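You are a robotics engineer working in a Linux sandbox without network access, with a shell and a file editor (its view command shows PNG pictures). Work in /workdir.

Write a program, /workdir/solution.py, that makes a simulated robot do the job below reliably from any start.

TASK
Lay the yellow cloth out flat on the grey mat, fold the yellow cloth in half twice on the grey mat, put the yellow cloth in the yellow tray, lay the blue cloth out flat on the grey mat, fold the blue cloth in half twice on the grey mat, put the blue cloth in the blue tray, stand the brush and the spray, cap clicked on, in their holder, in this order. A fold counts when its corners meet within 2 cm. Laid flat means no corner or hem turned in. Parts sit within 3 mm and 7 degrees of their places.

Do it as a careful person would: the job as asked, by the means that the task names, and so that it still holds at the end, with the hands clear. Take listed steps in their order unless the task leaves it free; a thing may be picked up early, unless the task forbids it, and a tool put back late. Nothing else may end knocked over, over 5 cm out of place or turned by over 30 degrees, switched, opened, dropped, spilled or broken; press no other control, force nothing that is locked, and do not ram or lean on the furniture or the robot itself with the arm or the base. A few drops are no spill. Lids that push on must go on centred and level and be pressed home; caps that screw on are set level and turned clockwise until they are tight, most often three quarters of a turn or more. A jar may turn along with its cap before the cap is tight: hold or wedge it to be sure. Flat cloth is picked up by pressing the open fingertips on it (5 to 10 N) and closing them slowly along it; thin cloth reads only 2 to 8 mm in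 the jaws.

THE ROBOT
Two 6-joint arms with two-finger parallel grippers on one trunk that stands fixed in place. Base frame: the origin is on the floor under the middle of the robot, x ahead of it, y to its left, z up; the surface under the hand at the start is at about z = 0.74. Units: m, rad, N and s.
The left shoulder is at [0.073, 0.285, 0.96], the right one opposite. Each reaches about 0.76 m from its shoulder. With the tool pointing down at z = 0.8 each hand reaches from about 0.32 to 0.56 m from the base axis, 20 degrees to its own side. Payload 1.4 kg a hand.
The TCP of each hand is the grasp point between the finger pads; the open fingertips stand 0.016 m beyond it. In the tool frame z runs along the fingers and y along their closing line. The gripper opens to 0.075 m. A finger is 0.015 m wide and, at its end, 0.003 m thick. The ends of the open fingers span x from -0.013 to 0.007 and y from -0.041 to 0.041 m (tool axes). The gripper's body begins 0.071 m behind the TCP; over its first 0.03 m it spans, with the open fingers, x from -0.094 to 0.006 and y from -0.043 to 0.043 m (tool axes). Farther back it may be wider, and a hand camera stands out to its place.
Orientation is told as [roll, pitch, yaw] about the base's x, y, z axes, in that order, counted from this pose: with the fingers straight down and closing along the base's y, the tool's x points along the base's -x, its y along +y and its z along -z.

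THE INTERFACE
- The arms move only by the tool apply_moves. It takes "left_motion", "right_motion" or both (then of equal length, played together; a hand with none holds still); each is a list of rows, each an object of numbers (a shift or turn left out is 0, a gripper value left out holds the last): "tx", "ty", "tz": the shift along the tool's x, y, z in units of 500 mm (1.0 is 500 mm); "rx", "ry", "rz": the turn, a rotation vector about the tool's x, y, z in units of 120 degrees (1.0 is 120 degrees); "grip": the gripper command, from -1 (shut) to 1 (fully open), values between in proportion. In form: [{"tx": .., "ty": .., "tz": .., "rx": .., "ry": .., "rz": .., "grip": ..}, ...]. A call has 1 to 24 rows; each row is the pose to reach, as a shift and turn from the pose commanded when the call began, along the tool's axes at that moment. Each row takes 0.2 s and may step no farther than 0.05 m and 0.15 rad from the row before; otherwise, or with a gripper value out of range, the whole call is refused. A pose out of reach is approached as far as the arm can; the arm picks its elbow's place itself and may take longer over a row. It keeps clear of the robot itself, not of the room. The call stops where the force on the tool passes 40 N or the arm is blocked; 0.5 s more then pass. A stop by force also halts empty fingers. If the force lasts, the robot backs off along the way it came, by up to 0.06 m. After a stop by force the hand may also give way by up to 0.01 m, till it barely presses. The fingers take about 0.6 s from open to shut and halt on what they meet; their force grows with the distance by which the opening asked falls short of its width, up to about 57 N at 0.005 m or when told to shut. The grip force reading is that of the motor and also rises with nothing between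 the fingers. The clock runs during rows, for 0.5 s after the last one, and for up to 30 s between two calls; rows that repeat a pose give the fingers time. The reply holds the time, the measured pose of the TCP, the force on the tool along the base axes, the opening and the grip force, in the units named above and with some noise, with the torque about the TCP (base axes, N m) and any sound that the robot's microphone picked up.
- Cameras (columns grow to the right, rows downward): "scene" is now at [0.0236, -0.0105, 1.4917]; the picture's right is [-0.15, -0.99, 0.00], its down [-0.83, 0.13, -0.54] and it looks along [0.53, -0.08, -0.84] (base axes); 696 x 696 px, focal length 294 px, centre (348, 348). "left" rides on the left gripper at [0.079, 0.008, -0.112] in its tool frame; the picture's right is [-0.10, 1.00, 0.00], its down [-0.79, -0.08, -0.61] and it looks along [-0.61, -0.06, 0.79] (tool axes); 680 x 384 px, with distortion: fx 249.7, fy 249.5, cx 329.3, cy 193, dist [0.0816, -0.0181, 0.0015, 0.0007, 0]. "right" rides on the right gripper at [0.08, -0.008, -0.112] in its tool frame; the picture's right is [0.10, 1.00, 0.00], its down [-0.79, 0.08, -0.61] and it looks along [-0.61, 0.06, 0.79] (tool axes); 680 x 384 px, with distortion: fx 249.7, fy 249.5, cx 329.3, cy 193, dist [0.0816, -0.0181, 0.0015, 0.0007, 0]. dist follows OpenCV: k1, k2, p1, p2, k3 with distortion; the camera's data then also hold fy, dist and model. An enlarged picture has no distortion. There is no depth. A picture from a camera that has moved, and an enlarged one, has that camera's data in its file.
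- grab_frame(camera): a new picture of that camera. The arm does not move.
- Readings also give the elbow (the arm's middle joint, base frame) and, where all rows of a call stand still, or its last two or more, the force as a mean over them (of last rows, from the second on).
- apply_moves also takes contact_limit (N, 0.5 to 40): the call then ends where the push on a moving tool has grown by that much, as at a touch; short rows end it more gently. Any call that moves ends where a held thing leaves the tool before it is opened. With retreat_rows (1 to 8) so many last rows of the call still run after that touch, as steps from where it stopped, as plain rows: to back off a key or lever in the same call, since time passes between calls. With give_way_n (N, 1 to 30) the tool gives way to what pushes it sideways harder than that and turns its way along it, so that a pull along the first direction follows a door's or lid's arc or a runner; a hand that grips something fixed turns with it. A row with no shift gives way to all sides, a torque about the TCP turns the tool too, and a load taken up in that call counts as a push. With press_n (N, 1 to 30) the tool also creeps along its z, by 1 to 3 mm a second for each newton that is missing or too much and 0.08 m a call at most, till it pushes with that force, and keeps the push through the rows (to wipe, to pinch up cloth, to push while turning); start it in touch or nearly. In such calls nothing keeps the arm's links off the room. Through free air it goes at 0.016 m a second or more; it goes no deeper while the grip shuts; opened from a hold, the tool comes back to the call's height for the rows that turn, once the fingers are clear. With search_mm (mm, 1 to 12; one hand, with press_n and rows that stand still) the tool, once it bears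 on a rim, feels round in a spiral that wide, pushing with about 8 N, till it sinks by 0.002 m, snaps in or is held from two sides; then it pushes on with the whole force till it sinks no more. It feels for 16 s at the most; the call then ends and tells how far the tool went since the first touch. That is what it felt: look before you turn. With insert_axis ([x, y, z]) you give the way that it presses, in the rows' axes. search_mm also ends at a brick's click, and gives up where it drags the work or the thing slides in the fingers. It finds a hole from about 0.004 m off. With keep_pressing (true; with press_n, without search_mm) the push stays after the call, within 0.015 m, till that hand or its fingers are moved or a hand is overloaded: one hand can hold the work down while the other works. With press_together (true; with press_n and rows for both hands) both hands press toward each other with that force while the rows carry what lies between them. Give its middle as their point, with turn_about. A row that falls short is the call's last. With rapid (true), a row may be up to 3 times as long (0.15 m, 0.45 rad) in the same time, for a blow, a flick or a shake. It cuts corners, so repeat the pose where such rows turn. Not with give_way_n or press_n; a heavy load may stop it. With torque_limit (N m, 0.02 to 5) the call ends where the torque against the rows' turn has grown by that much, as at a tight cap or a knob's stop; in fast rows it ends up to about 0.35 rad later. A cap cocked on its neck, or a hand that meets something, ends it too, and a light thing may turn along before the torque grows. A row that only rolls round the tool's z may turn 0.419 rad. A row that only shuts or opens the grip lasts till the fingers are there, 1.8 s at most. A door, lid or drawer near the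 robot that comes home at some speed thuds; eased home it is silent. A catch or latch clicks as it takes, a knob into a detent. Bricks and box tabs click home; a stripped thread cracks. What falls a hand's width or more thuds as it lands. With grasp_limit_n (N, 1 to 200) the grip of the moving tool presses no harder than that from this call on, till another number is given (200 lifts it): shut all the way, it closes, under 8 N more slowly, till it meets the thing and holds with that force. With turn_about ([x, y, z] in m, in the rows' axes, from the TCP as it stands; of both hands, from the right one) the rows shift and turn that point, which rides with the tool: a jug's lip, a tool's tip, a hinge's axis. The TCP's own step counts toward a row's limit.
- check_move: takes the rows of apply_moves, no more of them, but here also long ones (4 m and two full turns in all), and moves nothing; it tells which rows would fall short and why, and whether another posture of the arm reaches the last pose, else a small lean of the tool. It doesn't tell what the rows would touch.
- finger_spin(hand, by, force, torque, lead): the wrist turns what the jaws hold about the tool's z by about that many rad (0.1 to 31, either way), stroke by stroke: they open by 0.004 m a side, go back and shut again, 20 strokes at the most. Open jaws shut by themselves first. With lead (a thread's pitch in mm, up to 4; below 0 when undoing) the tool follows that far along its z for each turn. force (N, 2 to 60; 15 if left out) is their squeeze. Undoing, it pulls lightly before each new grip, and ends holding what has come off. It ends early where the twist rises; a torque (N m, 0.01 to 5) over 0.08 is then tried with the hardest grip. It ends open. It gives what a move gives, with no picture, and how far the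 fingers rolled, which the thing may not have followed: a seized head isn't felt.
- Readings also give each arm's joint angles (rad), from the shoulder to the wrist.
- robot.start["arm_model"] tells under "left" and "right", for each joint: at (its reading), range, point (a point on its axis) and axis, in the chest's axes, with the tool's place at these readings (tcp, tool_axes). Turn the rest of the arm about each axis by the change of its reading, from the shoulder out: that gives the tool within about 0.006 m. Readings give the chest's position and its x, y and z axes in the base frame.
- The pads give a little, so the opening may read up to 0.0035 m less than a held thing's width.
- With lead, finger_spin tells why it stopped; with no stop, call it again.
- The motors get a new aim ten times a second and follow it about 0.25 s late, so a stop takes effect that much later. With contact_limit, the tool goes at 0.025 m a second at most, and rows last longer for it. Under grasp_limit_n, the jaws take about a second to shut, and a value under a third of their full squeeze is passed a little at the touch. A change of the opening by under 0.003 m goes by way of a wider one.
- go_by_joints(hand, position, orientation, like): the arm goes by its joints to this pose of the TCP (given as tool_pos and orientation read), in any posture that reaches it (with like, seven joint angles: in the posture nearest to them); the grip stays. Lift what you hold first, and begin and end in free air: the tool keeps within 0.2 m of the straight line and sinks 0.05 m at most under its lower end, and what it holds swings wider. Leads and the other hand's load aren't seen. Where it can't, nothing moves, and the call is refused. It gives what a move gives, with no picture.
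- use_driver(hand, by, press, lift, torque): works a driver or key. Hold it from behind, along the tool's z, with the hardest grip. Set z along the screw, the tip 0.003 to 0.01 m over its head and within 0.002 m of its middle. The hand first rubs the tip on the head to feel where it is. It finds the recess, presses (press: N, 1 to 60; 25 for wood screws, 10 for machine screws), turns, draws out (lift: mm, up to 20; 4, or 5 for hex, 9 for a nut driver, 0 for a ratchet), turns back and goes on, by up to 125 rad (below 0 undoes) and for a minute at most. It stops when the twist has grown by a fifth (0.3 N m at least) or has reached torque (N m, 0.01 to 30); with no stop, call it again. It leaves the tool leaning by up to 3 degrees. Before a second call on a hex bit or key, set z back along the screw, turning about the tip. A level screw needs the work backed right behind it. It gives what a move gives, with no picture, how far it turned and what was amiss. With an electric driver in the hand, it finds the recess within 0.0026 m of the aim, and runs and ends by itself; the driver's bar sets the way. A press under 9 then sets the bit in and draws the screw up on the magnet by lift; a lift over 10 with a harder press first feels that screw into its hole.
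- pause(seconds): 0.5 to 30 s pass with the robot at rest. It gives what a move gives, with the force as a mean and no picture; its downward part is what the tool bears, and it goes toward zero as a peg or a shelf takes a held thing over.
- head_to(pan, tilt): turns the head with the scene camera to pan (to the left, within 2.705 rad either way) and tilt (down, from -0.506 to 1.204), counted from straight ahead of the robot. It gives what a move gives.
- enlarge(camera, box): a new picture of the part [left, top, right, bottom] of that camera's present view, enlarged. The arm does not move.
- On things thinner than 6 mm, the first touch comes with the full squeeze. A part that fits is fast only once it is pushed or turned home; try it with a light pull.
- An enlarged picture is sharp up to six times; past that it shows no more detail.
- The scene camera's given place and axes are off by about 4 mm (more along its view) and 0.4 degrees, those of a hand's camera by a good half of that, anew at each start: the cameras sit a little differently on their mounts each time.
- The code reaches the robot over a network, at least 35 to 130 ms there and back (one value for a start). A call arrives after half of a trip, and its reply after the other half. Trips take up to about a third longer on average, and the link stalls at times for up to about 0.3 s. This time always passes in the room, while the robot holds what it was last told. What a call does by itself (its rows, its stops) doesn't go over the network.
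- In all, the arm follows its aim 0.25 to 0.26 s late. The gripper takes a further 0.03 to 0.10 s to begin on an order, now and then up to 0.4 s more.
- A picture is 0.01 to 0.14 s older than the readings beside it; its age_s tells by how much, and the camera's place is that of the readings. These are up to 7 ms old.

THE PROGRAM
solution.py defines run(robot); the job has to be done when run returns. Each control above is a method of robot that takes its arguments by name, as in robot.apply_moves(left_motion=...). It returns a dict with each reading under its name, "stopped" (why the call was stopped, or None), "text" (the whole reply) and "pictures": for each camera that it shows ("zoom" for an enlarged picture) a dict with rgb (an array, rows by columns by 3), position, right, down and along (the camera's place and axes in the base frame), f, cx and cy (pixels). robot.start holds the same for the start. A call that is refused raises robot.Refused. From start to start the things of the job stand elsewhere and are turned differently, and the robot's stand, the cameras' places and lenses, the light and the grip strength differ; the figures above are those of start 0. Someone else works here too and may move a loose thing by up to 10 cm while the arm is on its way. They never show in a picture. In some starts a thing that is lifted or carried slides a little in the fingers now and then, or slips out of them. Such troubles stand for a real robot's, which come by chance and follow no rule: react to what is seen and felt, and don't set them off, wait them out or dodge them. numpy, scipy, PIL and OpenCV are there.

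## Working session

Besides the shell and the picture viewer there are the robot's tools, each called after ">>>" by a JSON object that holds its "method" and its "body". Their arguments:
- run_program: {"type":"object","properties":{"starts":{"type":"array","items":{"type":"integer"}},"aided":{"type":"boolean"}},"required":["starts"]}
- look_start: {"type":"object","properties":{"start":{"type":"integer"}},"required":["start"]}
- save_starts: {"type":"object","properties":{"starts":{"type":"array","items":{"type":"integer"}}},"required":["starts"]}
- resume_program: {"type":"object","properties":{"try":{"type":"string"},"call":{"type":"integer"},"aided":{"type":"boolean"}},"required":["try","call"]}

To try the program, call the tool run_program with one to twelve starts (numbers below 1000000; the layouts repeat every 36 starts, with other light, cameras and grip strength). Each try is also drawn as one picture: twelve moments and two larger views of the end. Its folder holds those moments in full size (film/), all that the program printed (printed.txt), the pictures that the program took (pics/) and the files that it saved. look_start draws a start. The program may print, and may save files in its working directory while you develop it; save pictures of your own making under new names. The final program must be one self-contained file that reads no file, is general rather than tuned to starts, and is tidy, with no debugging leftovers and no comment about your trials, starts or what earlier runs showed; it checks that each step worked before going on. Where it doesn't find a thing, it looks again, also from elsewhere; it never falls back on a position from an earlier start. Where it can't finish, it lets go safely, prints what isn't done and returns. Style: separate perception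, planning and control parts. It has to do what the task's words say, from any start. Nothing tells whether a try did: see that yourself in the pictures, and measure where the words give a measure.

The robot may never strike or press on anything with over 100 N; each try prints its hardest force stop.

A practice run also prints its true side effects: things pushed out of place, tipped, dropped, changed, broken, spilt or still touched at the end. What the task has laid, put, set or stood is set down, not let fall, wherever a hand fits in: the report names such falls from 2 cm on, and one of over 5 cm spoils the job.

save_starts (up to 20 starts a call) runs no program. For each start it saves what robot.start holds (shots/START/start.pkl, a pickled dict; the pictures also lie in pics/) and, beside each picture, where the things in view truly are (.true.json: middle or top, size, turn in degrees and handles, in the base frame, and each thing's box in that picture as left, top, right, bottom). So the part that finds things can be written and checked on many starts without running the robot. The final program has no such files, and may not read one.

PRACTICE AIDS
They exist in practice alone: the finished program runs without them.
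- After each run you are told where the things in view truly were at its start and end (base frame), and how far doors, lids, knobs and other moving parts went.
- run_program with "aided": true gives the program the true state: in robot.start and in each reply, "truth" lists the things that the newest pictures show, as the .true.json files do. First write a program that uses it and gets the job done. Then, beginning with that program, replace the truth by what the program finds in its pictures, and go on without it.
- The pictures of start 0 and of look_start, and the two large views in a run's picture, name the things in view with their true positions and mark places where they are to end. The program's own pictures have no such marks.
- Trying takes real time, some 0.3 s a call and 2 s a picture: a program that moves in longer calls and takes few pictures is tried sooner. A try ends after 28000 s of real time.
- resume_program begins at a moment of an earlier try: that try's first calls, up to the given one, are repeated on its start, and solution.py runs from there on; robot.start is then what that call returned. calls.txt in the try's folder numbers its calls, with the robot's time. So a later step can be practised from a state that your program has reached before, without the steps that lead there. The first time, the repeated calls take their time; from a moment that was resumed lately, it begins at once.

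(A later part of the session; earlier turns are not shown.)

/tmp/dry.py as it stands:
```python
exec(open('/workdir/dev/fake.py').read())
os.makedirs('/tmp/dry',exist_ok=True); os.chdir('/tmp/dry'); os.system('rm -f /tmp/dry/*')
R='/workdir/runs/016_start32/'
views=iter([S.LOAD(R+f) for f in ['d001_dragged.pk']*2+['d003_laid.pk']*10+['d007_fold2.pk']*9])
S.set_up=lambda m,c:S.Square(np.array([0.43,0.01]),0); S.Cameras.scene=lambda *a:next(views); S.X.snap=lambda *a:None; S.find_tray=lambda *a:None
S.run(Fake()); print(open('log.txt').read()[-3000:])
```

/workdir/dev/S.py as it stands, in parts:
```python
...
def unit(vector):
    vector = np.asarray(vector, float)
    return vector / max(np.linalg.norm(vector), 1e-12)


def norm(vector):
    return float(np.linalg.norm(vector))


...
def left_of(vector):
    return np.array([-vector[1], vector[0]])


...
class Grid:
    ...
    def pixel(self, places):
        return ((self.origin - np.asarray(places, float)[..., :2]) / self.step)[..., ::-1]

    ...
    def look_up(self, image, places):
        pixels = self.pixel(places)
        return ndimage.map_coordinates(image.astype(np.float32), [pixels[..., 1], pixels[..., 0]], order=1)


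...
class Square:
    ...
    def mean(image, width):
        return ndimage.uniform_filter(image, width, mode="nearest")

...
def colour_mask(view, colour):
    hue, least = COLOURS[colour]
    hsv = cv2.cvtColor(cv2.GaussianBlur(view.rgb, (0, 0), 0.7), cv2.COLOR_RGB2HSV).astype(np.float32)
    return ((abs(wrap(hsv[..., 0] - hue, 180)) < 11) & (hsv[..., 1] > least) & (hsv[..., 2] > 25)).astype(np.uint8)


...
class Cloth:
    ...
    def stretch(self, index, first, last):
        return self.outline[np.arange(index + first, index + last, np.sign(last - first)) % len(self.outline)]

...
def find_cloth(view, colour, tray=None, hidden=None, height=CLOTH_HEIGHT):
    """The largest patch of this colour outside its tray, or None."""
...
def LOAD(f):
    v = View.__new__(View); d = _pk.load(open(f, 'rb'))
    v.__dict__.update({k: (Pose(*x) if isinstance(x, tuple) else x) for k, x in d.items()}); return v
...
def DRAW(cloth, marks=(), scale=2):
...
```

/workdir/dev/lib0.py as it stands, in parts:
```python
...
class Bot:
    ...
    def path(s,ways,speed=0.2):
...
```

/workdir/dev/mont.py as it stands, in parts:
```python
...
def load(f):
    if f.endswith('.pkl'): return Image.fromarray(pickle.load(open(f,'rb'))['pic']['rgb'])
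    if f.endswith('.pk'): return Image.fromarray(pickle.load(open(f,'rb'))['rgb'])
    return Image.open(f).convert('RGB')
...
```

```bash
cd /workdir && cat src/75_itemhand.py src/85_itemjob.py dev/e10.py dev/fake.py dev/dry.py; ls runs | tail -50 | tr '\n' ' '; nproc; free -g
```

```text
# ----------------------------------------------------------------------------
# Control: taking and setting down round things
# ----------------------------------------------------------------------------

class ItemHand(Hands):
    """Works with one hand, and takes the last millimetres from that hand's camera."""

    NUDGES = 0.0015 * np.array([[0, 0], [0, 0], [1, 0], [-1, 0], [0, 1], [0, -1]])

    def pose(self):
        return self.motion.pose(ITEM_HAND)

    def move(self, *poses, **options):
        return self.motion.move({ITEM_HAND: poses}, **options)

    def settle(self, pose, reach):
        self.motion.settle({ITEM_HAND: pose}, reach=reach, turn=0.008, tries=5)

    def grips(self, kind):
        return abs(self.motion.width(ITEM_HAND) - 2 * kind.radius) < 0.006

    def sight(self, body, reach=0.015):
        """The thing as the hand's camera sees it near where it is thought to be, or None."""
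        view = self.cameras.close_up(ITEM_HAND, body.box(0.01))
        level = body.foot[2] - TABLE if body.stands else 0.0
        seen = find_body(view, body.kind, level=level, lying=not body.stands, near=(body.middle, reach), least=0.45)
        SIGHT(self, view, body, seen)  #DEV
        return seen

    def take(self, body, plan):
        """Grasp the thing. Returns it in the tool's axes, or None with the hand drawn back."""
        opening = 2 * body.kind.radius + JAW_PLAY
        seen = self.approach({ITEM_HAND: plan.before}, {ITEM_HAND: opening}) and self.sight(body)
        if not seen:
            return None
        shift = seen.middle - body.middle
        cut = self.move(plan.before.moved(shift), plan.grasp.moved(shift), speed=0.1)
        self.settle(plan.grasp.moved(shift), 0.0012)
        seen = None if cut else self.sight(seen, 0.006)
        if seen:
            self.settle(plan.grasp.moved(seen.middle - body.middle), 0.001)
            held = in_hand(seen, self.pose())
            self.motion.grip({ITEM_HAND: 2 * body.kind.radius + 0.005})
            self.motion.grip({ITEM_HAND: 0.0})
            DBG(' took', body.kind.name, (held.foot * 1e3).round(1), held.axis.round(3), STATE(self.motion))
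            if self.grips(body.kind):
                return Body(body.kind, held.foot * [1, 0, 1], unit(held.axis * [1, 0, 1]))
            self.motion.grip({ITEM_HAND: opening})
        self.move(plan.before.moved(shift), speed=0.1)
        return None

    def look_at_held(self, held):
        """The held thing where the camera sees its foot now."""
        body = carried(held, self.pose())
        view = self.cameras.close_up(ITEM_HAND, body.box(0.01))
        seen = refine_body(view, item_mask(view, held.kind.colour), body)
        SIGHT(self, view, body, seen, 'held')  #DEV
        return held

    def set_in(self, held, axes, find_place, floor, stages):
        """Lower the held thing's foot onto the floor, pausing at the stages above it. Returns that pose, or None."""
        above = self.pose()
        for nudge in self.NUDGES:
            if not self.grips(held.kind):
                return None
            held, place = self.look_at_held(held), find_place()
            if place is None:
                return None
            end = placing(held, at(place + nudge, floor), axes)
            self.move(end.moved((above.p - end.p) * UP), speed=0.05)
            for height in stages:
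                self.move(end.moved((height - floor) * UP), speed=0.03)
                DBG('  stage0', height, ((self.pose().p - end.p) * 1e3).round(1), STATE(self.motion))
                self.settle(end.moved((height - floor) * UP), 0.0006)
                DBG('  stage', height, ((self.pose().p - end.p) * 1e3).round(1), STATE(self.motion))
            self.move(end.moved(-0.002 * UP), speed=0.02)
            DBG('  down', ((self.pose().p - end.p) * 1e3).round(1), STATE(self.motion))
            self.look_at_held(held)  #DEV
            if self.pose().p[2] - end.p[2] < 0.007:
                return end
            self.move(above, speed=0.05)
        return None

    def push(self, pose, force):
        """Press straight down from this pose, and ease off again."""
        arm, start = self.motion.arms[ITEM_HAND], self.motion.command[ITEM_HAND]
        for f in (5, 10, 15, 20, 25):  #DEV
            self.motion.play({ITEM_HAND: [(start.led(arm.give(pose, -f * UP)), 0.0)]})  #DEV
            DBG('  push', f, ((self.pose().p - pose.p) * 1e3).round(1), STATE(self.motion))
        self.motion.play({ITEM_HAND: [(start.led(arm.give(pose, -share * force * UP)), 0.0) for share in (1.0, 1.0, 0.6, 0.3, 0.1)]})
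        DBG('  pushed', force, ((self.pose().p - pose.p) * 1e3).round(1), STATE(self.motion))

    def release(self, kind, pose, after):
        """Take the sideways load off the thing, open, and draw the fingers clear."""
        now = self.pose()
        self.motion.grip({ITEM_HAND: 2 * kind.radius + 0.004})
        self.motion.grip({ITEM_HAND: 2 * kind.radius + JAW_PLAY})
        DBG('  released', ((self.pose().p - now.p) * 1e3).round(1), STATE(self.motion))
        self.move(now.moved(after), speed=0.1)

    def transfer(self, body, plan, find_place, floor, stages, force=0.0):
        """Take the thing to its place, or else back to where it was. Returns whether it got there."""
        held = self.take(body, plan)
        end = None
        if held:
            start = self.pose()
            self.move(*plan.way, speed=0.15)
            DBG(' carried', STATE(self.motion))
            end = self.set_in(held, plan.way[-1].R, find_place, floor, stages)
            if end:
                if force:
                    self.push(end, force)
                self.release(body.kind, end, plan.after)
            elif self.grips(body.kind):
                self.move(*plan.way[::-1], start.moved(0.01 * UP), speed=0.15)
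                self.move(start.moved(-0.002 * UP), speed=0.03)
                self.release(body.kind, start, plan.before.p - plan.grasp.p)
        self.park([ITEM_HAND])
        return bool(end)


# ----------------------------------------------------------------------------
# The job: brush, cap and spray
# ----------------------------------------------------------------------------

class ItemJob:
    """Stands the brush and the capped spray in their holder."""

    ATTEMPTS = 5
    CAP_FORCE = 30.0

    def __init__(self, motion, cameras, room):
        self.cameras, self.room, self.hand = cameras, room, ItemHand(motion, cameras, room)
        self.holder, self.bodies, self.view = None, {}, None

    def note(self, view):
        """Enter the holder and the things that this picture shows, unless they are known already."""
        self.holder = self.holder or find_holder(view)
        for kind in (BRUSH, SPRAY, CAP):
            if kind in self.bodies:
                continue
            hidden = np.zeros(view.rgb.shape[:2], np.uint8)
            for body in self.bodies.values():
                hidden |= hull_mask(view, body.box(0.0)) * (kind is CAP)
            if self.holder and kind in SOCKETS and stands_in(view, kind, socket_place(self.holder, kind)):
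                body = Body(kind, at(socket_place(self.holder, kind), HOLDER_FLOOR), UP)
            else:
                body = find_body(view, kind, hidden, least=0.75 if kind is CAP else 0.55)
            if body:
                self.bodies[kind] = body

    def look(self):
        """Find what the scene camera shows, and keep the arms clear of it from now on."""
        self.view = self.cameras.scene(self.room.mat.place([[-0.22, -0.1], [0.22, -0.1], [-0.22, -0.64], [0.2, -0.64]]))
        self.bodies = {}
        self.note(self.view)
        self.enter()
        SAVE('items', self.view)
        DBG('look', {k.name: TRUTH(self.hand, b) for k, b in self.bodies.items()}, NOW(self.hand.motion))

    def enter(self):
        things = {kind.name: body.balls() for kind, body in self.bodies.items()}
        things["clutter"] = clutter_balls(self.view, self.bodies.values())
        things["holder"] = holder_balls(self.holder) if self.holder else []
        for name in (BRUSH.name, SPRAY.name, CAP.name, "clutter", "holder"):
            self.room.things.pop(name, None)
        self.room.things.update({name: balls for name, balls in things.items() if len(balls)})

    def find(self, *kinds):
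        """Look for these things and the holder: from the head, then with the arm aside, then from the hand."""
        self.look()
        for x, y, yaw in ((-0.12, -0.12, 0.5), (-0.1, -0.3, -0.6), (-0.12, -0.48, 0.2)):
            if self.holder and all(kind in self.bodies for kind in kinds):
                break
            point = np.maximum(at(self.room.mat.place([x, y]), 0.26), [0.3, -1.0, 0.0])
            hold = reachable_hold(self.room, ITEM_HAND, point, yaw)
            if hold and self.hand.approach({ITEM_HAND: hold.pose()}, {ITEM_HAND: FULL_OPENING}):
                self.note(self.cameras.scene(self.room.mat.place([0.0, -0.37]), 0.3))
                self.note(self.cameras.whole(ITEM_HAND))
                self.enter()
            self.hand.park([ITEM_HAND])
        missing = [kind.name for kind in kinds if kind not in self.bodies] + ["holder"] * (not self.holder)
        if missing:
            raise Failed("not found: " + ", ".join(missing))
        return [self.bodies[kind] for kind in kinds]

    def socket_seen(self, kind):
        corners = self.holder.place(SQUARE * (HOLDER_HALF + 0.01))
        view = self.cameras.close_up(ITEM_HAND, [at(corner) for corner in corners])
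        holder = find_holder(view, self.holder)
        SAVE('holder', view)
        DBG('  holder', holder and (((holder.middle - self.holder.middle) * 1e3).round(1), round(np.degrees(holder.yaw), 1)))
        return socket_place(holder or self.holder, kind)

    def set_aside(self, body):
        """Stand a thing on the empty mat, where the hand has room. Returns whether it was moved."""
        for offset in itertools.product((-0.04, 0.05, -0.1), (-0.11, -0.03)):
            place = self.room.mat.place(offset)
            if all(norm(other.foot[:2] - place) > 0.085 for other in self.bodies.values()):
                plan = plan_transfer(self.room, body, at(place), 0.03)
                if plan:
                    return self.hand.transfer(body, plan, lambda: place, 0.0, ())
        return False

    def make_room(self, body):
        """Set the thing aside, or else the nearest other one that stands free."""
        free = [other for other in self.bodies.values() if other.foot[2] < TABLE + 0.001 or not other.stands]
        if not any(self.set_aside(other) for other in sorted(free, key=lambda other: norm(other.foot - body.foot))):
            raise Failed(f"the hand has no way to the {body.kind.name}")

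    def stand_in_holder(self, kind):
        for attempt in range(self.ATTEMPTS + 1):
            body, = self.find(kind)
            socket = socket_place(self.holder, kind)
            if body.stands and norm(body.foot[:2] - socket) < 0.003:
                return
            if attempt < self.ATTEMPTS:
                plan = plan_transfer(self.room, body, at(socket, HOLDER_FLOOR), HOLDER_RIM + 0.012)
                if plan:
                    self.hand.transfer(body, plan, lambda: self.socket_seen(kind), HOLDER_FLOOR, [HOLDER_RIM + 0.003])
                else:
                    self.make_room(body)
        raise Failed(f"the {kind.name} does not stand in the holder")

    def put_cap_on(self):
        for attempt in range(self.ATTEMPTS + 1):
            spray, = self.find(SPRAY)
            gap = cap_gap(self.cameras.scene(spray.foot[:2], 0.03, 0.11), spray)
            DBG('cap gap', gap)
            if gap is not None:
                return
            if attempt < self.ATTEMPTS:
                spray, cap = self.find(SPRAY, CAP)
                plan = plan_transfer(self.room, cap, spray.foot + CAP_SEAT * UP, NOZZLE_TOP - CAP_SEAT + 0.014, [SPRAY.name])

                def spray_seen():
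                    seen = self.hand.sight(spray)
                    return seen and seen.foot[:2]

                if plan:
                    self.hand.transfer(cap, plan, spray_seen, CAP_SEAT, [NOZZLE_TOP + 0.003, 0.083], self.CAP_FORCE)
                else:
                    self.make_room(cap)
        raise Failed("the cap is not on the spray")


def run(robot):
    try:
        m = Motion(robot); c = Cameras(m); mat = set_up(m, c); room = Room(m.arms, mat); DBG(mat, NOW(m)); c.whole('scene')
        room.things['blue tray'] = rim_balls(find_tray(c.scene(mat.place([[-0.24, -0.08], [0.25, -0.47]])), 'blue'))
        a = m.lead('left'); m.adrift['left'] = True; m.resume_command('left'); DBG('resume', m.adrift, a.p, m.lead('left').p, NOW(m))
        job = ItemJob(m, c, room); job.ATTEMPTS = 2
        for step in (lambda: job.stand_in_holder(BRUSH), job.put_cap_on, lambda: job.stand_in_holder(SPRAY)):
            try: step(); DBG('STEP OK', NOW(m))
            except Failed as e: DBG('FAILED', e)
    except Exception:
        import traceback; DBG(traceback.format_exc())
"""Offline dry run: a perfect fake robot that replays saved scene pictures; only catches coding errors."""
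import sys,os,pickle,glob,importlib.util,numpy as np
spec=importlib.util.spec_from_file_location('sol','/workdir/solution.py'); S=importlib.util.module_from_spec(spec); sys.modules['sol']=S; spec.loader.exec_module(S)
from scipy.spatial.transform import Rotation
class Fake:
    def __init__(s):
        s.P={h:S.parking_pose(h) for h in S.HANDS}; s.w=dict.fromkeys(S.HANDS,0.075); s.t=0; s.start=s.reply(); s.start['pictures']={'scene':{'f':float(sys.argv[1]) if len(sys.argv)>1 else 290.0}}
    def reply(s):
        r={'time_s':round(s.t,1),'stopped':None,'text':''}
        for h,p in s.P.items(): r.update({h+'_tool_pos':p.p,h+'_orientation':Rotation.from_matrix(p.R@S.POINTING_DOWN).as_euler('xyz'),h+'_gripper_width':max(s.w[h],0.0015),h+'_gripper_force':0,h+'_force':[0,0,0]})
        return r
    def apply_moves(s,rapid=False,**k):
        for h in S.HANDS:
            p0=s.P[h]
            for r in k.get(h+'_motion',[]):
                p=S.Pose(p0.p+p0.R@np.array([r['tx'],r['ty'],r['tz']])*0.5,p0.R@S.rot(np.array([r['rx'],r['ry'],r['rz']])*np.radians(120)))
                f=3 if rapid else 1
                assert S.norm(p.p-s.P[h].p)<0.05*f and S.norm(S.rot_vector(p.R.T@s.P[h].R))<0.15*f,'row too long'
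                s.P[h]=p; s.w[h]=(r['grip']+1)/2*0.075
        s.t+=0.5+0.2*max(len(v) for n,v in k.items() if 'motion' in n); return s.reply()
exec(open('/workdir/dev/fake.py').read())
no=sys.argv[2]; d=f'/tmp/dry_start{no}'; os.makedirs(d,exist_ok=True); os.chdir(d); os.system(f'rm -f {d}/*')
R='/workdir/runs/'
first=[glob.glob(R+f'010_start0/d00*_{n}.pk')[0] for n in ('yellow','blue')]
views=iter([S.LOAD(f) for f in first+[R+'017_start0/d002_dragged.pk']+[R+'017_start0/d006_laid.pk']*(1 if int(no) in S.FOLD else 20)+[R+'017_start0/d014_fold1.pk']*20])
S.set_up=lambda m,c:(setattr(m,'truth',{}),S.Square(np.array([0.433,0.01]),0))[1]; S.Cameras.scene=lambda *a:next(views); S.Cameras.whole=lambda *a:None; S.X.snap=lambda *a:None
S.run(Fake()); os.system("grep -vE '^ (landed|closed|pressed|spread|carried|top|swept)' log.txt | cut -c1-200 | tail -40")
017_start14 017_start15 017_start2 017_start32 017_start6 017_start7 018_start0 018_start1 018_start11 018_start14 018_start21 018_start24 018_start3 018_start31 018_start34 018_start4 018_start8 018_start9 019_start0 019_start1 019_start11 019_start12 019_start15 019_start2 019_start24 019_start3 019_start4 019_start6 019_start7 019_start9 020_start0 020_start13 020_start5 021_start0 021_start1 021_start12 021_start15 021_start2 021_start24 021_start3 021_start4 021_start6 021_start7 021_start8 021_start9 022_start0 022_start18 022_start5 023_start0 023_start18 2
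               total        used        free      shared  buff/cache   available
Mem:               3           0           3           0           0           3
Swap:              0           0           0
```

View /workdir/start0/pics/000_scene.png

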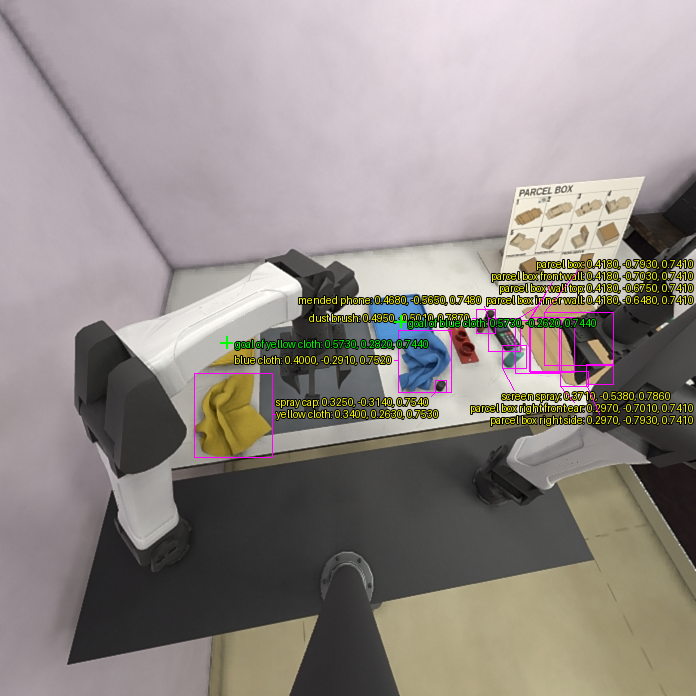

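```bash
cd /workdir && cat dev/mont.py dev/seq.py; ls runs/021_start0; for r in 015 016 017 018 019 021; do echo $r heap $(ls runs/${r}_*/*_heap.pk 2>/dev/null | wc -l) dragged $(ls runs/${r}_*/*_dragged.pk 2>/dev/null| wc -l) laid $(ls runs/${r}_*/*_laid.pk 2>/dev/null| wc -l) stretched $(ls runs/${r}_*/*_stretched.pk 2>/dev/null| wc -l) fold1 $(ls runs/${r}_*/*_fold1.pk 2>/dev/null| wc -l) fold2 $(ls runs/${r}_*/*_fold2.pk 2>/dev/null| wc -l); done; grep -h RES runs/021_*/log.txt | grep -v layers | cut -c1-170 | head -90
```

```text
import sys,pickle
from PIL import Image, ImageDraw
def load(f):
    if f.endswith('.pkl'): return Image.fromarray(pickle.load(open(f,'rb'))['pic']['rgb'])
    if f.endswith('.pk'): return Image.fromarray(pickle.load(open(f,'rb'))['rgb'])
    return Image.open(f).convert('RGB')
out,cols,w=sys.argv[1],int(sys.argv[2]),int(sys.argv[3]); fs=sys.argv[4:]
ims=[load(f) for f in fs]
ims=[i.resize((w,int(i.size[1]*w/i.size[0])),Image.LANCZOS) for i in ims]
h=max(i.size[1] for i in ims)
W=Image.new('RGB',(cols*w,h*((len(ims)+cols-1)//cols)))
for k,i in enumerate(ims):
    ImageDraw.Draw(i).text((3,3),'/'.join(fs[k].split('/')[-2:]).replace('start','').rsplit('.',1)[0][-40:],fill=(255,0,255))
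    W.paste(i,((k%cols)*w,(k//cols)*h))
W.save(out)
"""seq.py out run starts pattern width maxcols: one row per start."""
import sys,glob,re
from PIL import Image,ImageDraw
out,run,starts,pat,w,mc=sys.argv[1:7]; w=int(w); mc=int(mc); rows=[]
for s in starts.split(','):
    fs=[f for f in sorted(glob.glob(f'/workdir/runs/{run}_start{s}/d*.jpg')) if re.search(pat,f.split('/')[-1])]
    rows+=[(s,fs[k:k+mc]) for k in range(0,len(fs),mc)]
W=Image.new('RGB',(w*max(len(f) for _,f in rows),w*len(rows)))
for r,(s,fs) in enumerate(rows):
    for c,f in enumerate(fs):
        i=Image.open(f).convert('RGB'); k=w/max(i.size); i=i.resize((int(i.size[0]*k),int(i.size[1]*k)),Image.LANCZOS); ImageDraw.Draw(i).text((2,1),s+' '+f.split('/')[-1][1:-4],fill=(255,80,255)); W.paste(i,(c*w,r*w))
W.save(out)
calls.txt
d001_heap.pk
d002_heap.jpg
d003_strip_drag_l.jpg
d004_dragged.pk
d005_dragged.jpg
d006_plan.jpg
d007_air.jpg
d008_air_swung.jpg
d009_strip_hang_l.jpg
d010_strip_hang_r.jpg
d011_laid.pk
d012_laid.jpg
d013_plan.jpg
d014_air.jpg
d015_air_swung.jpg
d016_strip_hang_l.jpg
d017_strip_hang_r.jpg
d018_laid.pk
d019_laid.jpg
d020_plan.jpg
d021_air.jpg
d022_air_swung.jpg
d023_strip_hang_l.jpg
d024_strip_hang_r.jpg
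d025_laid.pk
d026_laid.jpg
d027_strip_stretch_l.jpg
d028_strip_stretch_r.jpg
d029_stretched.pk
d030_stretched.jpg
d031_air.jpg
d032_strip_fold1_l.jpg
d033_strip_fold1_r.jpg
d034_fold1.pk
d035_fold1.jpg
d036_trial.jpg
d037_strip_layers_r.jpg
d038_trial.jpg
d039_strip_layers_r.jpg
d040_trials.pk
d041_trials.jpg
d042_air.jpg
d043_strip_fold2_l.jpg
d044_strip_fold2_r.jpg
d045_fold2.pk
d046_fold2.jpg
d047_strip_stow_l.jpg
d048_tray.jpg
film
film.png
log.txt
pics
printed.txt
solution.py
texts.txt
015 heap 0 dragged 6 laid 1 stretched 0 fold1 2 fold2 2
016 heap 0 dragged 6 laid 7 stretched 0 fold1 3 fold2 2
017 heap 0 dragged 8 laid 22 stretched 0 fold1 4 fold2 0
018 heap 12 dragged 15 laid 65 stretched 0 fold1 0 fold2 0
019 heap 12 dragged 17 laid 43 stretched 0 fold1 1 fold2 1
021 heap 12 dragged 18 laid 30 stretched 19 fold1 6 fold2 4
RES drag final 0.002 w [2.5]
RES yellow final 0.002 tail 0.013 sweep 0.012 swing 1 way -1 area 620 453 before 10/0.0 2/1.0 2/0.9 9/0.6 after 10/0.0 4/0.0 6/1.0 2/0.0 hem 20 w [2.2, 2.2]
RES yellow final 0.002 tail 0.013 sweep 0.02 swing 1 way 1 area 453 418 before 6/1.0 2/0.0 10/0.0 4/0.0 after 23/0.0 13/0.0 4/0.4 9/0.9 hem 17 w [2.4, 2.3]
RES yellow final 0.002 tail 0.008 sweep 0.012 swing 1 way -1 area 418 548 before 4/0.4 9/0.9 23/0.0 13/0.0 after 5/0.9 3/0.0 4/1.0 8/0.5 hem 11 w [2.4, 2.5]
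RES stretch press 3.0 missing 14 area 548 520 after 3/0.9 2/0.0 1/0.9 6/0.5 hem 11
RES drag final 0.002 w [2.3]
RES blue final 0.002 tail 0.013 sweep 0.012 swing 1 way 1 area 583 523 before 16/0.0 20/0.0 1/1.0 5/0.5 after 0/0.8 14/0.0 1/1.0 6/0.0 hem 8 w [2.5, 2.4]
RES stretch press 3.0 missing 30 area 523 556 after 7/0.0 7/0.9 1/1.0 6/0.0 hem 7
RES stretch press 3.0 missing 28 area 556 507 after 5/0.0 1/0.7 3/0.7 3/0.0 hem 16
RES blue final 0.002 tail 0.013 sweep 0.012 swing 1 way -1 area 507 552 before 3/0.7 3/0.0 5/0.0 1/0.7 after 1/1.0 6/0.8 3/0.8 2/0.9 hem 4 w [2.5, 2.5]
RES blue final 0.002 tail 0.008 sweep 0.012 swing 1 way -1 area 552 528 before 1/1.0 6/0.8 3/0.8 2/0.9 after 4/1.0 1/1.0 3/0.8 7/0.0 hem 6 w [2.3, 2.4]
RES blue final 0.002 tail 0.013 sweep 0.02 swing 1 way -1 area 528 542 before 4/1.0 1/1.0 3/0.8 7/0.0 after 1/0.9 15/0.0 31/0.0 3/0.9 hem 22 w [2.4, 2.6]
RES stretch press 3.0 missing 9 area 542 630 after 4/0.9 4/0.7 32/0.0 3/0.9 hem 20
RES blue final 0.002 tail 0.008 sweep 0.012 swing 0 way 1 area 630 613 before 32/0.0 3/0.9 4/0.9 4/0.7 after 18/0.0 2/1.0 1/1.0 3/0.7 hem 11 w [2.4, 2.4]
RES stretch press 3.0 missing 9 area 613 599 after 21/0.0 2/1.0 0/1.0 1/0.8 hem 12
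RES stretch press 5.0 missing 10 area 599 601 after 20/0.0 2/0.9 2/0.9 2/0.9 hem 10
RES drag final 0.003 w [2.3]
RES yellow final 0.003 tail 0.008 sweep 0.02 swing 1 way -1 area 621 570 before 4/0.9 2/1.0 0/1.0 10/0.6 after 11/1.0 2/1.0 1/0.9 6/0.8 hem 4 w [2.4, 2.4]
RES yellow final 0.003 tail 0.013 sweep 0.012 swing 1 way -1 area 570 504 before 11/1.0 2/1.0 1/0.9 6/0.8 after 7/1.0 3/0.8 2/0.9 7/0.8 hem 4 w [2.3, 3.4]
RES stretch press 5.0 missing 16 area 504 595 after 3/1.0 1/1.0 3/1.0 0/1.0 hem 3
RES drag final 0.002 w [2.0]
RES drag final 0.002 w [2.3]
RES yellow final 0.002 tail 0.013 sweep 0.012 swing 0 way -1 area 518 594 before 5/1.0 21/0.0 3/0.0 23/0.0 after 1/1.0 16/0.0 3/0.7 9/0.6 hem 8 w [2.3, 2.4]
RES stretch press 5.0 missing 11 area 594 599 after 3/1.0 11/0.0 1/0.7 4/0.6 hem 4
RES stretch press 5.0 missing 19 area 599 634 after 0/1.0 14/0.0 2/0.6 2/0.7 hem 2
RES drag final 0.003 w [2.5]
RES yellow final 0.003 tail 0.013 sweep 0.012 swing 0 way -1 area 589 548 before 15/0.0 5/1.0 2/1.0 50/0.0 after 18/0.0 0/0.9 1/1.0 26/0.0 hem 17 w [2.8, 2.4]
RES stretch press 3.0 missing 35 area 548 616 after 12/0.0 1/1.0 1/0.9 25/0.0 hem 12
RES drag final 0.002 w [3.6]
RES blue final 0.002 tail 0.008 sweep 0.02 swing 0 way -1 area 365 284 before 34/0.0 6/0.0 6/0.0 34/0.0 after 2/0.4 21/0.0 1/0.7 7/0.0 hem 19 w [2.0, 2.4]
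RES blue final 0.002 tail 0.008 sweep 0.012 swing 0 way -1 area 284 316 before 2/0.4 21/0.0 1/0.7 7/0.0 after 25/0.0 3/0.9 15/0.0 17/0.0 hem 26 w [3.2, 1.9]
RES blue final 0.002 tail 0.013 sweep 0.02 swing 1 way -1 area 316 233 before 25/0.0 3/0.9 15/0.0 17/0.0 after 33/0.0 0/0.0 0/0.0 5/0.0 hem 29 w [3.5, 2.1]
RES blue final 0.002 tail 0.013 sweep 0.02 swing 0 way -1 area 233 240 before 33/0.0 0/0.0 0/0.0 5/0.0 after 7/0.8 6/0.9 73/0.0 87/0.0 hem 70 w [3.1, 2.5]
RES drag final 0.002 w [2.3]
RES drag final 0.002 w [3.7]
RES blue final 0.002 tail 0.008 sweep 0.012 swing 1 way -1 area 262 249 before 85/0.0 16/0.0 101/0.0 8/0.3 after 6/0.9 16/0.0 43/0.0 117/0.0 hem 84 w [2.4, 2.1]
    x.carry(p,'drag',sweep=0.018,top=0.022); DBG('RES drag final',x.final,'w',x.widths); cl,q=x.look(col,tray,'dragged'); continue
RES drag final 0.003 w [3.4]
RES blue final 0.003 tail 0.013 sweep 0.012 swing 1 way -1 area 591 267 before 6/0.7 9/0.0 28/0.0 14/0.0 after 1/0.0 1/0.0 27/0.0 17/0.0 hem 13 w [2.9, 3.7]
RES drag final 0.003 w [3.7]
RES drag final 0.003 w [4.6]
RES drag final 0.003 w [4.0]
RES blue final 0.003 tail 0.013 sweep 0.012 swing 1 way -1 area 200 187 before 11/0.0 15/0.8 13/0.0 18/0.0 after 2/0.0 16/0.0 0/0.0 23/0.0 hem 34 w [3.1, 4.3]
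RES blue final 0.003 tail 0.013 sweep 0.02 swing 0 way -1 area 187 186 before 2/0.0 16/0.0 0/0.0 23/0.0 after 5/0.0 10/0.8 78/0.0 36/0.0 hem 56 w [3.1, 4.4]
RES drag final 0.003 w [2.6]
RES yellow final 0.003 tail 0.008 sweep 0.012 swing 0 way -1 area 610 629 before 2/1.0 19/0.0 2/0.9 4/0.9 after 3/1.0 4/0.9 3/0.9 2/1.0 hem 4 w [2.4, 2.4]
RES drag final 0.002 w [1.1]
RES drag final 0.002 w [2.4]
RES drag final 0.004 w [3.6]
RES yellow final 0.004 tail 0.013 sweep 0.02 swing 0 way 1 area 549 239 before 1/1.0 20/0.0 1/1.0 32/0.0 after 3/0.0 22/0.0 33/0.0 1/0.0 hem 42 w [4.0, 3.5]
RES yellow final 0.004 tail 0.013 sweep 0.012 swing 0 way 1 area 239 218 before 3/0.0 22/0.0 33/0.0 1/0.0 after 19/0.0 19/0.0 19/0.0 19/0.0 hem 14 w [4.0, 4.0]
RES yellow final 0.004 tail 0.013 sweep 0.02 swing 0 way 1 area 218 218 before 29/0.0 19/0.0 8/0.0 14/0.0 after 13/0.0 1/0.0 32/0.0 4/0.0 hem 15 w [4.3, 3.1]
RES yellow final 0.004 tail 0.013 sweep 0.02 swing 0 way -1 area 218 527 before 32/0.0 4/0.0 13/0.0 1/0.0 after 3/0.7 5/0.0 2/0.5 18/0.0 hem 12 w [3.1, 3.8]
RES stretch press 5.0 missing 12 area 527 624 after 4/0.9 16/0.0 2/0.9 16/0.0 hem 4
RES yellow final 0.004 tail 0.008 sweep 0.012 swing 1 way -1 area 624 232 before 16/0.0 16/0.0 4/0.9 2/0.9 after 12/0.4 12/0.4 12/0.4 12/0.4 hem 60 w [4.1, 4.0]
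RES drag final 0.002 w [2.5]
RES yellow final 0.002 tail 0.013 sweep 0.012 swing 0 way -1 area 614 547 before 17/0.0 4/1.0 1/1.0 18/0.0 after 5/0.9 4/0.5 1/0.9 12/0.0 hem 4 w [2.6, 2.1]
RES stretch press 5.0 missing 11 area 547 562 after 2/0.9 3/0.5 1/0.9 5/0.6 hem 7
RES stretch press 3.0 missing 32 area 562 505 after 5/0.8 5/0.8 4/0.8 0/0.5 hem 10
RES yellow final 0.002 tail 0.013 sweep 0.012 swing 1 way -1 area 505 549 before 5/0.8 5/0.8 4/0.8 0/0.5 after 2/0.0 1/1.0 0/1.0 5/0.4 hem 13 w [2.5, 2.3]
RES stretch press 5.0 missing 28 area 549 528 after 1/0.9 1/0.0 3/1.0 2/0.5 hem 13
RES stretch press 5.0 missing 53 area 528 496 after 6/0.0 11/0.0 1/0.8 1/0.5 hem 10
RES yellow final 0.002 tail 0.013 sweep 0.02 swing 0 way -1 area 496 537 before 6/0.0 11/0.0 1/0.8 1/0.5 after 1/0.0 6/0.4 1/0.9 3/0.0 hem 12 w [2.3, 2.5]
RES stretch press 5.0 missing 39 area 537 540 after 0/0.9 0/0.7 1/1.0 3/0.5 hem 5
RES stretch press 3.0 missing 45 area 540 508 after 3/0.0 6/0.9 1/0.8 0/0.5 hem 10
RES yellow final 0.002 tail 0.013 sweep 0.012 swing 1 way -1 area 508 551 before 3/0.0 6/0.9 1/0.8 0/0.5 after 1/0.0 1/0.9 1/0.9 3/0.0 hem 13 w [2.3, 2.5]
RES stretch press 5.0 missing 28 area 551 532 after 2/0.9 1/0.0 0/0.9 4/0.5 hem 11
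RES stretch press 3.0 missing 52 area 532 510 after 5/0.7 10/0.0 1/0.9 1/0.5 hem 10
```

```bash
cd /workdir && python3 dev/seq.py /tmp/a.png 021 0,1,2,3,6,7,9,12,15 '(dragged|laid|stretched|heap)' 175 11 && python3 -c "
from PIL import Image; print(Image.open('/tmp/a.png').size)"
```

```text
(1925, 1925)
```

View /tmp/a.png

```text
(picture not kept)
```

```bash
cd /workdir && python3 dev/mont.py /tmp/a.png 6 300 $(ls runs/021_*/*_fold1.jpg | grep -v strip) $(ls runs/021_*/*_fold2.jpg| grep -v strip) $(ls runs/021_*/*_tray.jpg) runs/021_start6/*_air.jpg
```

```text
(no output)
```

View /tmp/a.png

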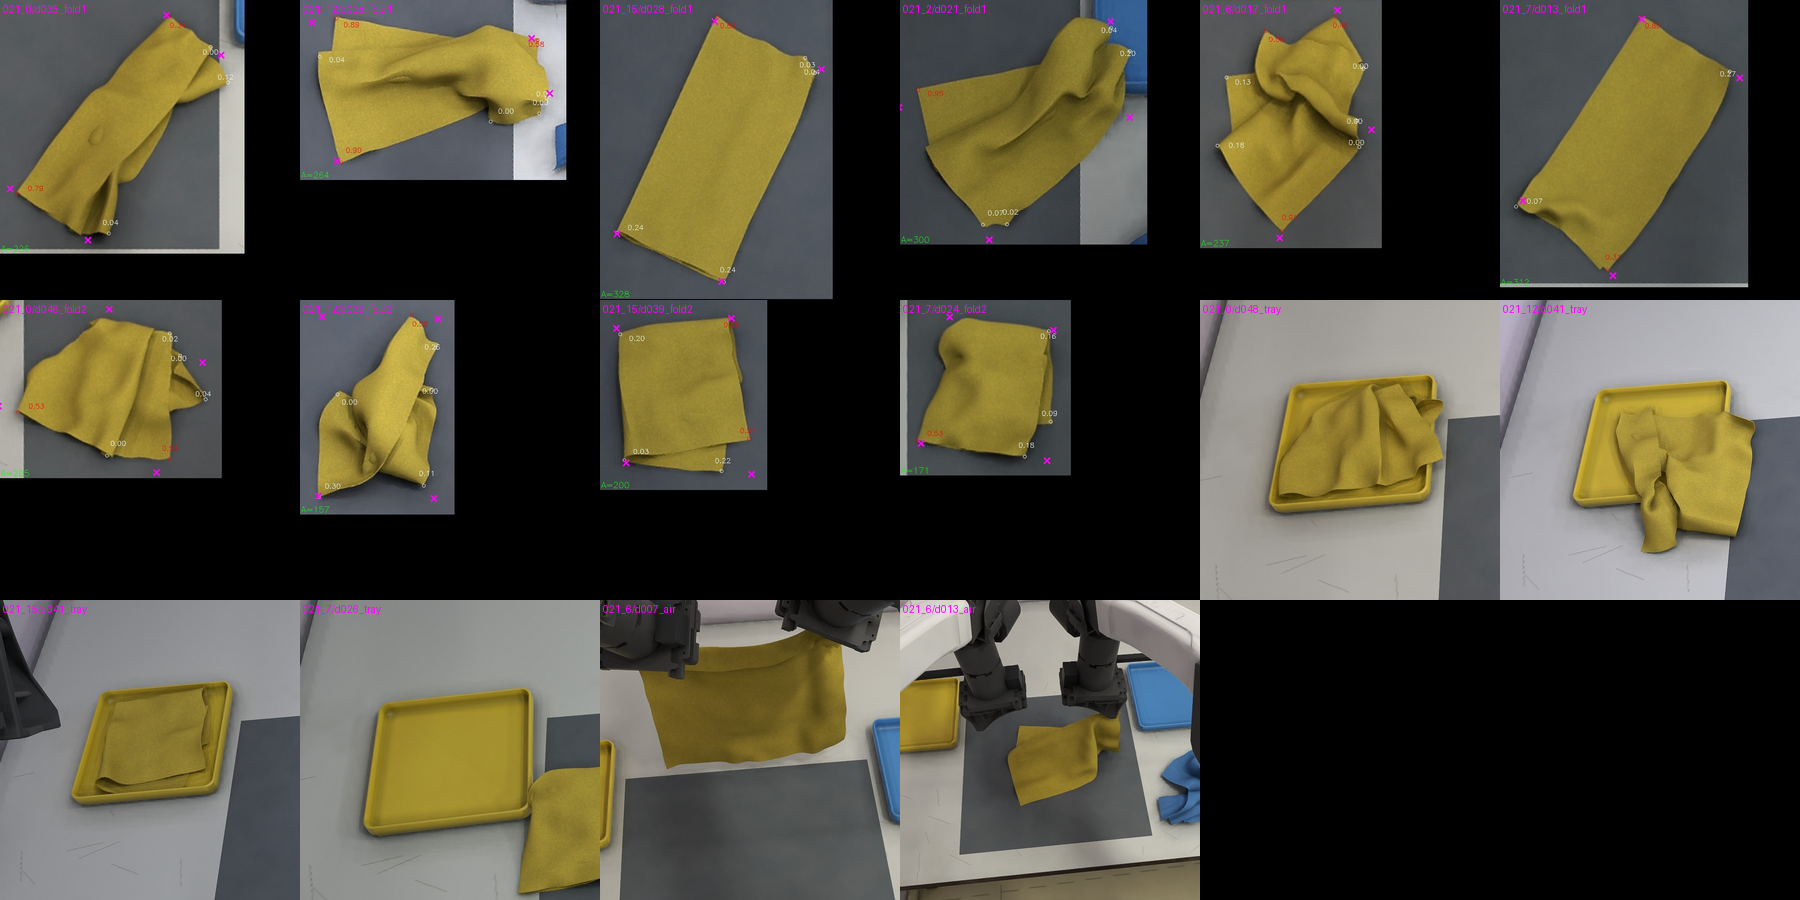

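```bash
cd /workdir && python3 - <<'E'
import sys,glob,re
sys.path.insert(0,'dev'); import S, numpy as np, cv2, pickle
out=[]
for f in sorted(glob.glob('runs/0[12][15-9]_*/d*_laid.pk')+glob.glob('runs/0[12][15-9]_*/d*_dragged.pk')+glob.glob('runs/021_*/d*_stretched.pk')):
    v=S.LOAD(f); best=None
    mid=np.array(v.rgb.shape[:2])/2
    for col in ('yellow','blue'):
        m=S.colour_mask(v,col); n=m[int(mid[0]*.6):int(mid[0]*1.4),int(mid[1]*.6):int(mid[1]*1.4)].sum()
        if best is None or n>best[0]: best=(n,col)
    col=best[1]
    cl=S.find_cloth(v,col,None)
    if cl is None: continue
    out.append((f,col,cl.area))
pickle.dump(out,open('/tmp/views.pk','wb')); print(len(out), sum(a<0.048 for _,_,a in out))
E
python3 dev/seq.py /tmp/a.png 021 4,24,8 '(dragged|laid|stretched|heap)' 200 10
```

```text
257 80
```

View /tmp/a.png

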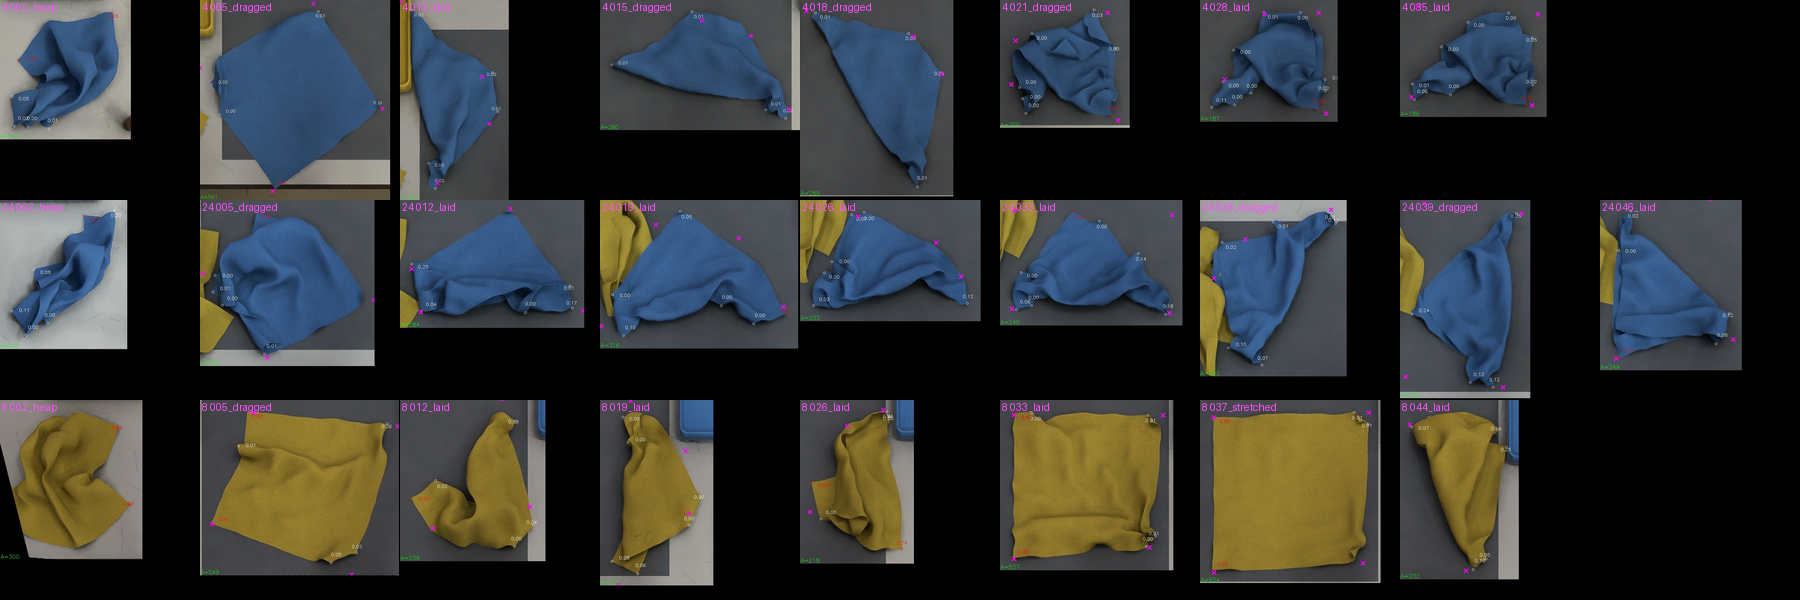

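```bash
cd /workdir && cat > dev/t_pairs.py <<'E'
import sys,glob,re,pickle,itertools
sys.path.insert(0,'/workdir/dev'); from S import *
def hems(cloth):
    found=[]; n=len(cloth.outline)
    tips=[c for c in cloth.corners if c.angle<2.4]
    for a,b in itertools.permutations(tips,2):
        arc,chord=(b.index-a.index)%n,norm(b.place-a.place)
        if not 0.12<chord<0.268 or arc>0.33e3: continue
        line=unit(b.place-a.place); pts=cloth.stretch(a.index,0,arc); off=(pts-a.place)@left_of(line)
        band=(pts[arc//8:-arc//8:2,None]+np.outer([0.004,0.008,0.014,0.022],left_of(line))).reshape(-1,2)
        rough=np.mean(np.minimum(cloth.grid.look_up(cloth.creases,band),0.05))
        length=min(0.25,chord+0.6*(arc/1e3-chord)) if -off.min()<0.015 else min(0.25,chord)
        score=8*(length-0.25)+25*off.min()-6*off.max()-50*rough+0.6*(a.square+b.square)+0.3*(a.quality+b.quality)-0.5*sum(max(0,c.angle-1.9) for c in (a,b))
        found.append((score,a,b,length,rough))
    return sorted(found,key=lambda t:-t[0])
V=[v for v in pickle.load(open('/tmp/views.pk','rb')) if v[2]<0.048]
ims=[]
for f,col,_ in V[int(sys.argv[1])::2][:40]:
    cl=find_cloth(LOAD('/workdir/'+f),col,None); im=DRAW(cl,scale=1); P=lambda p:tuple(int(v) for v in cl.grid.pixel(p))
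    for k,(s,a,b,L,r) in list(enumerate(hems(cl)[:2]))[::-1]:
        c=(255,0,255) if k==0 else (0,255,255); cv2.line(im,P(a.place),P(b.place),c,2-k); cv2.putText(im,f'{s:.1f} r{r*1e3:.0f} L{L*1e3:.0f}',(100,300+20*k),0,0.6,c,2)
    ims.append(cv2.resize(im,(240,240),interpolation=cv2.INTER_AREA))
ims+=[np.zeros_like(ims[0])]*(-len(ims)%8)
cv2.imwrite('/tmp/a.png',np.vstack([np.hstack(ims[k:k+8]) for k in range(0,len(ims),8)])[...,::-1])
E
python3 dev/t_pairs.py 0
```

```text
(no output)
```

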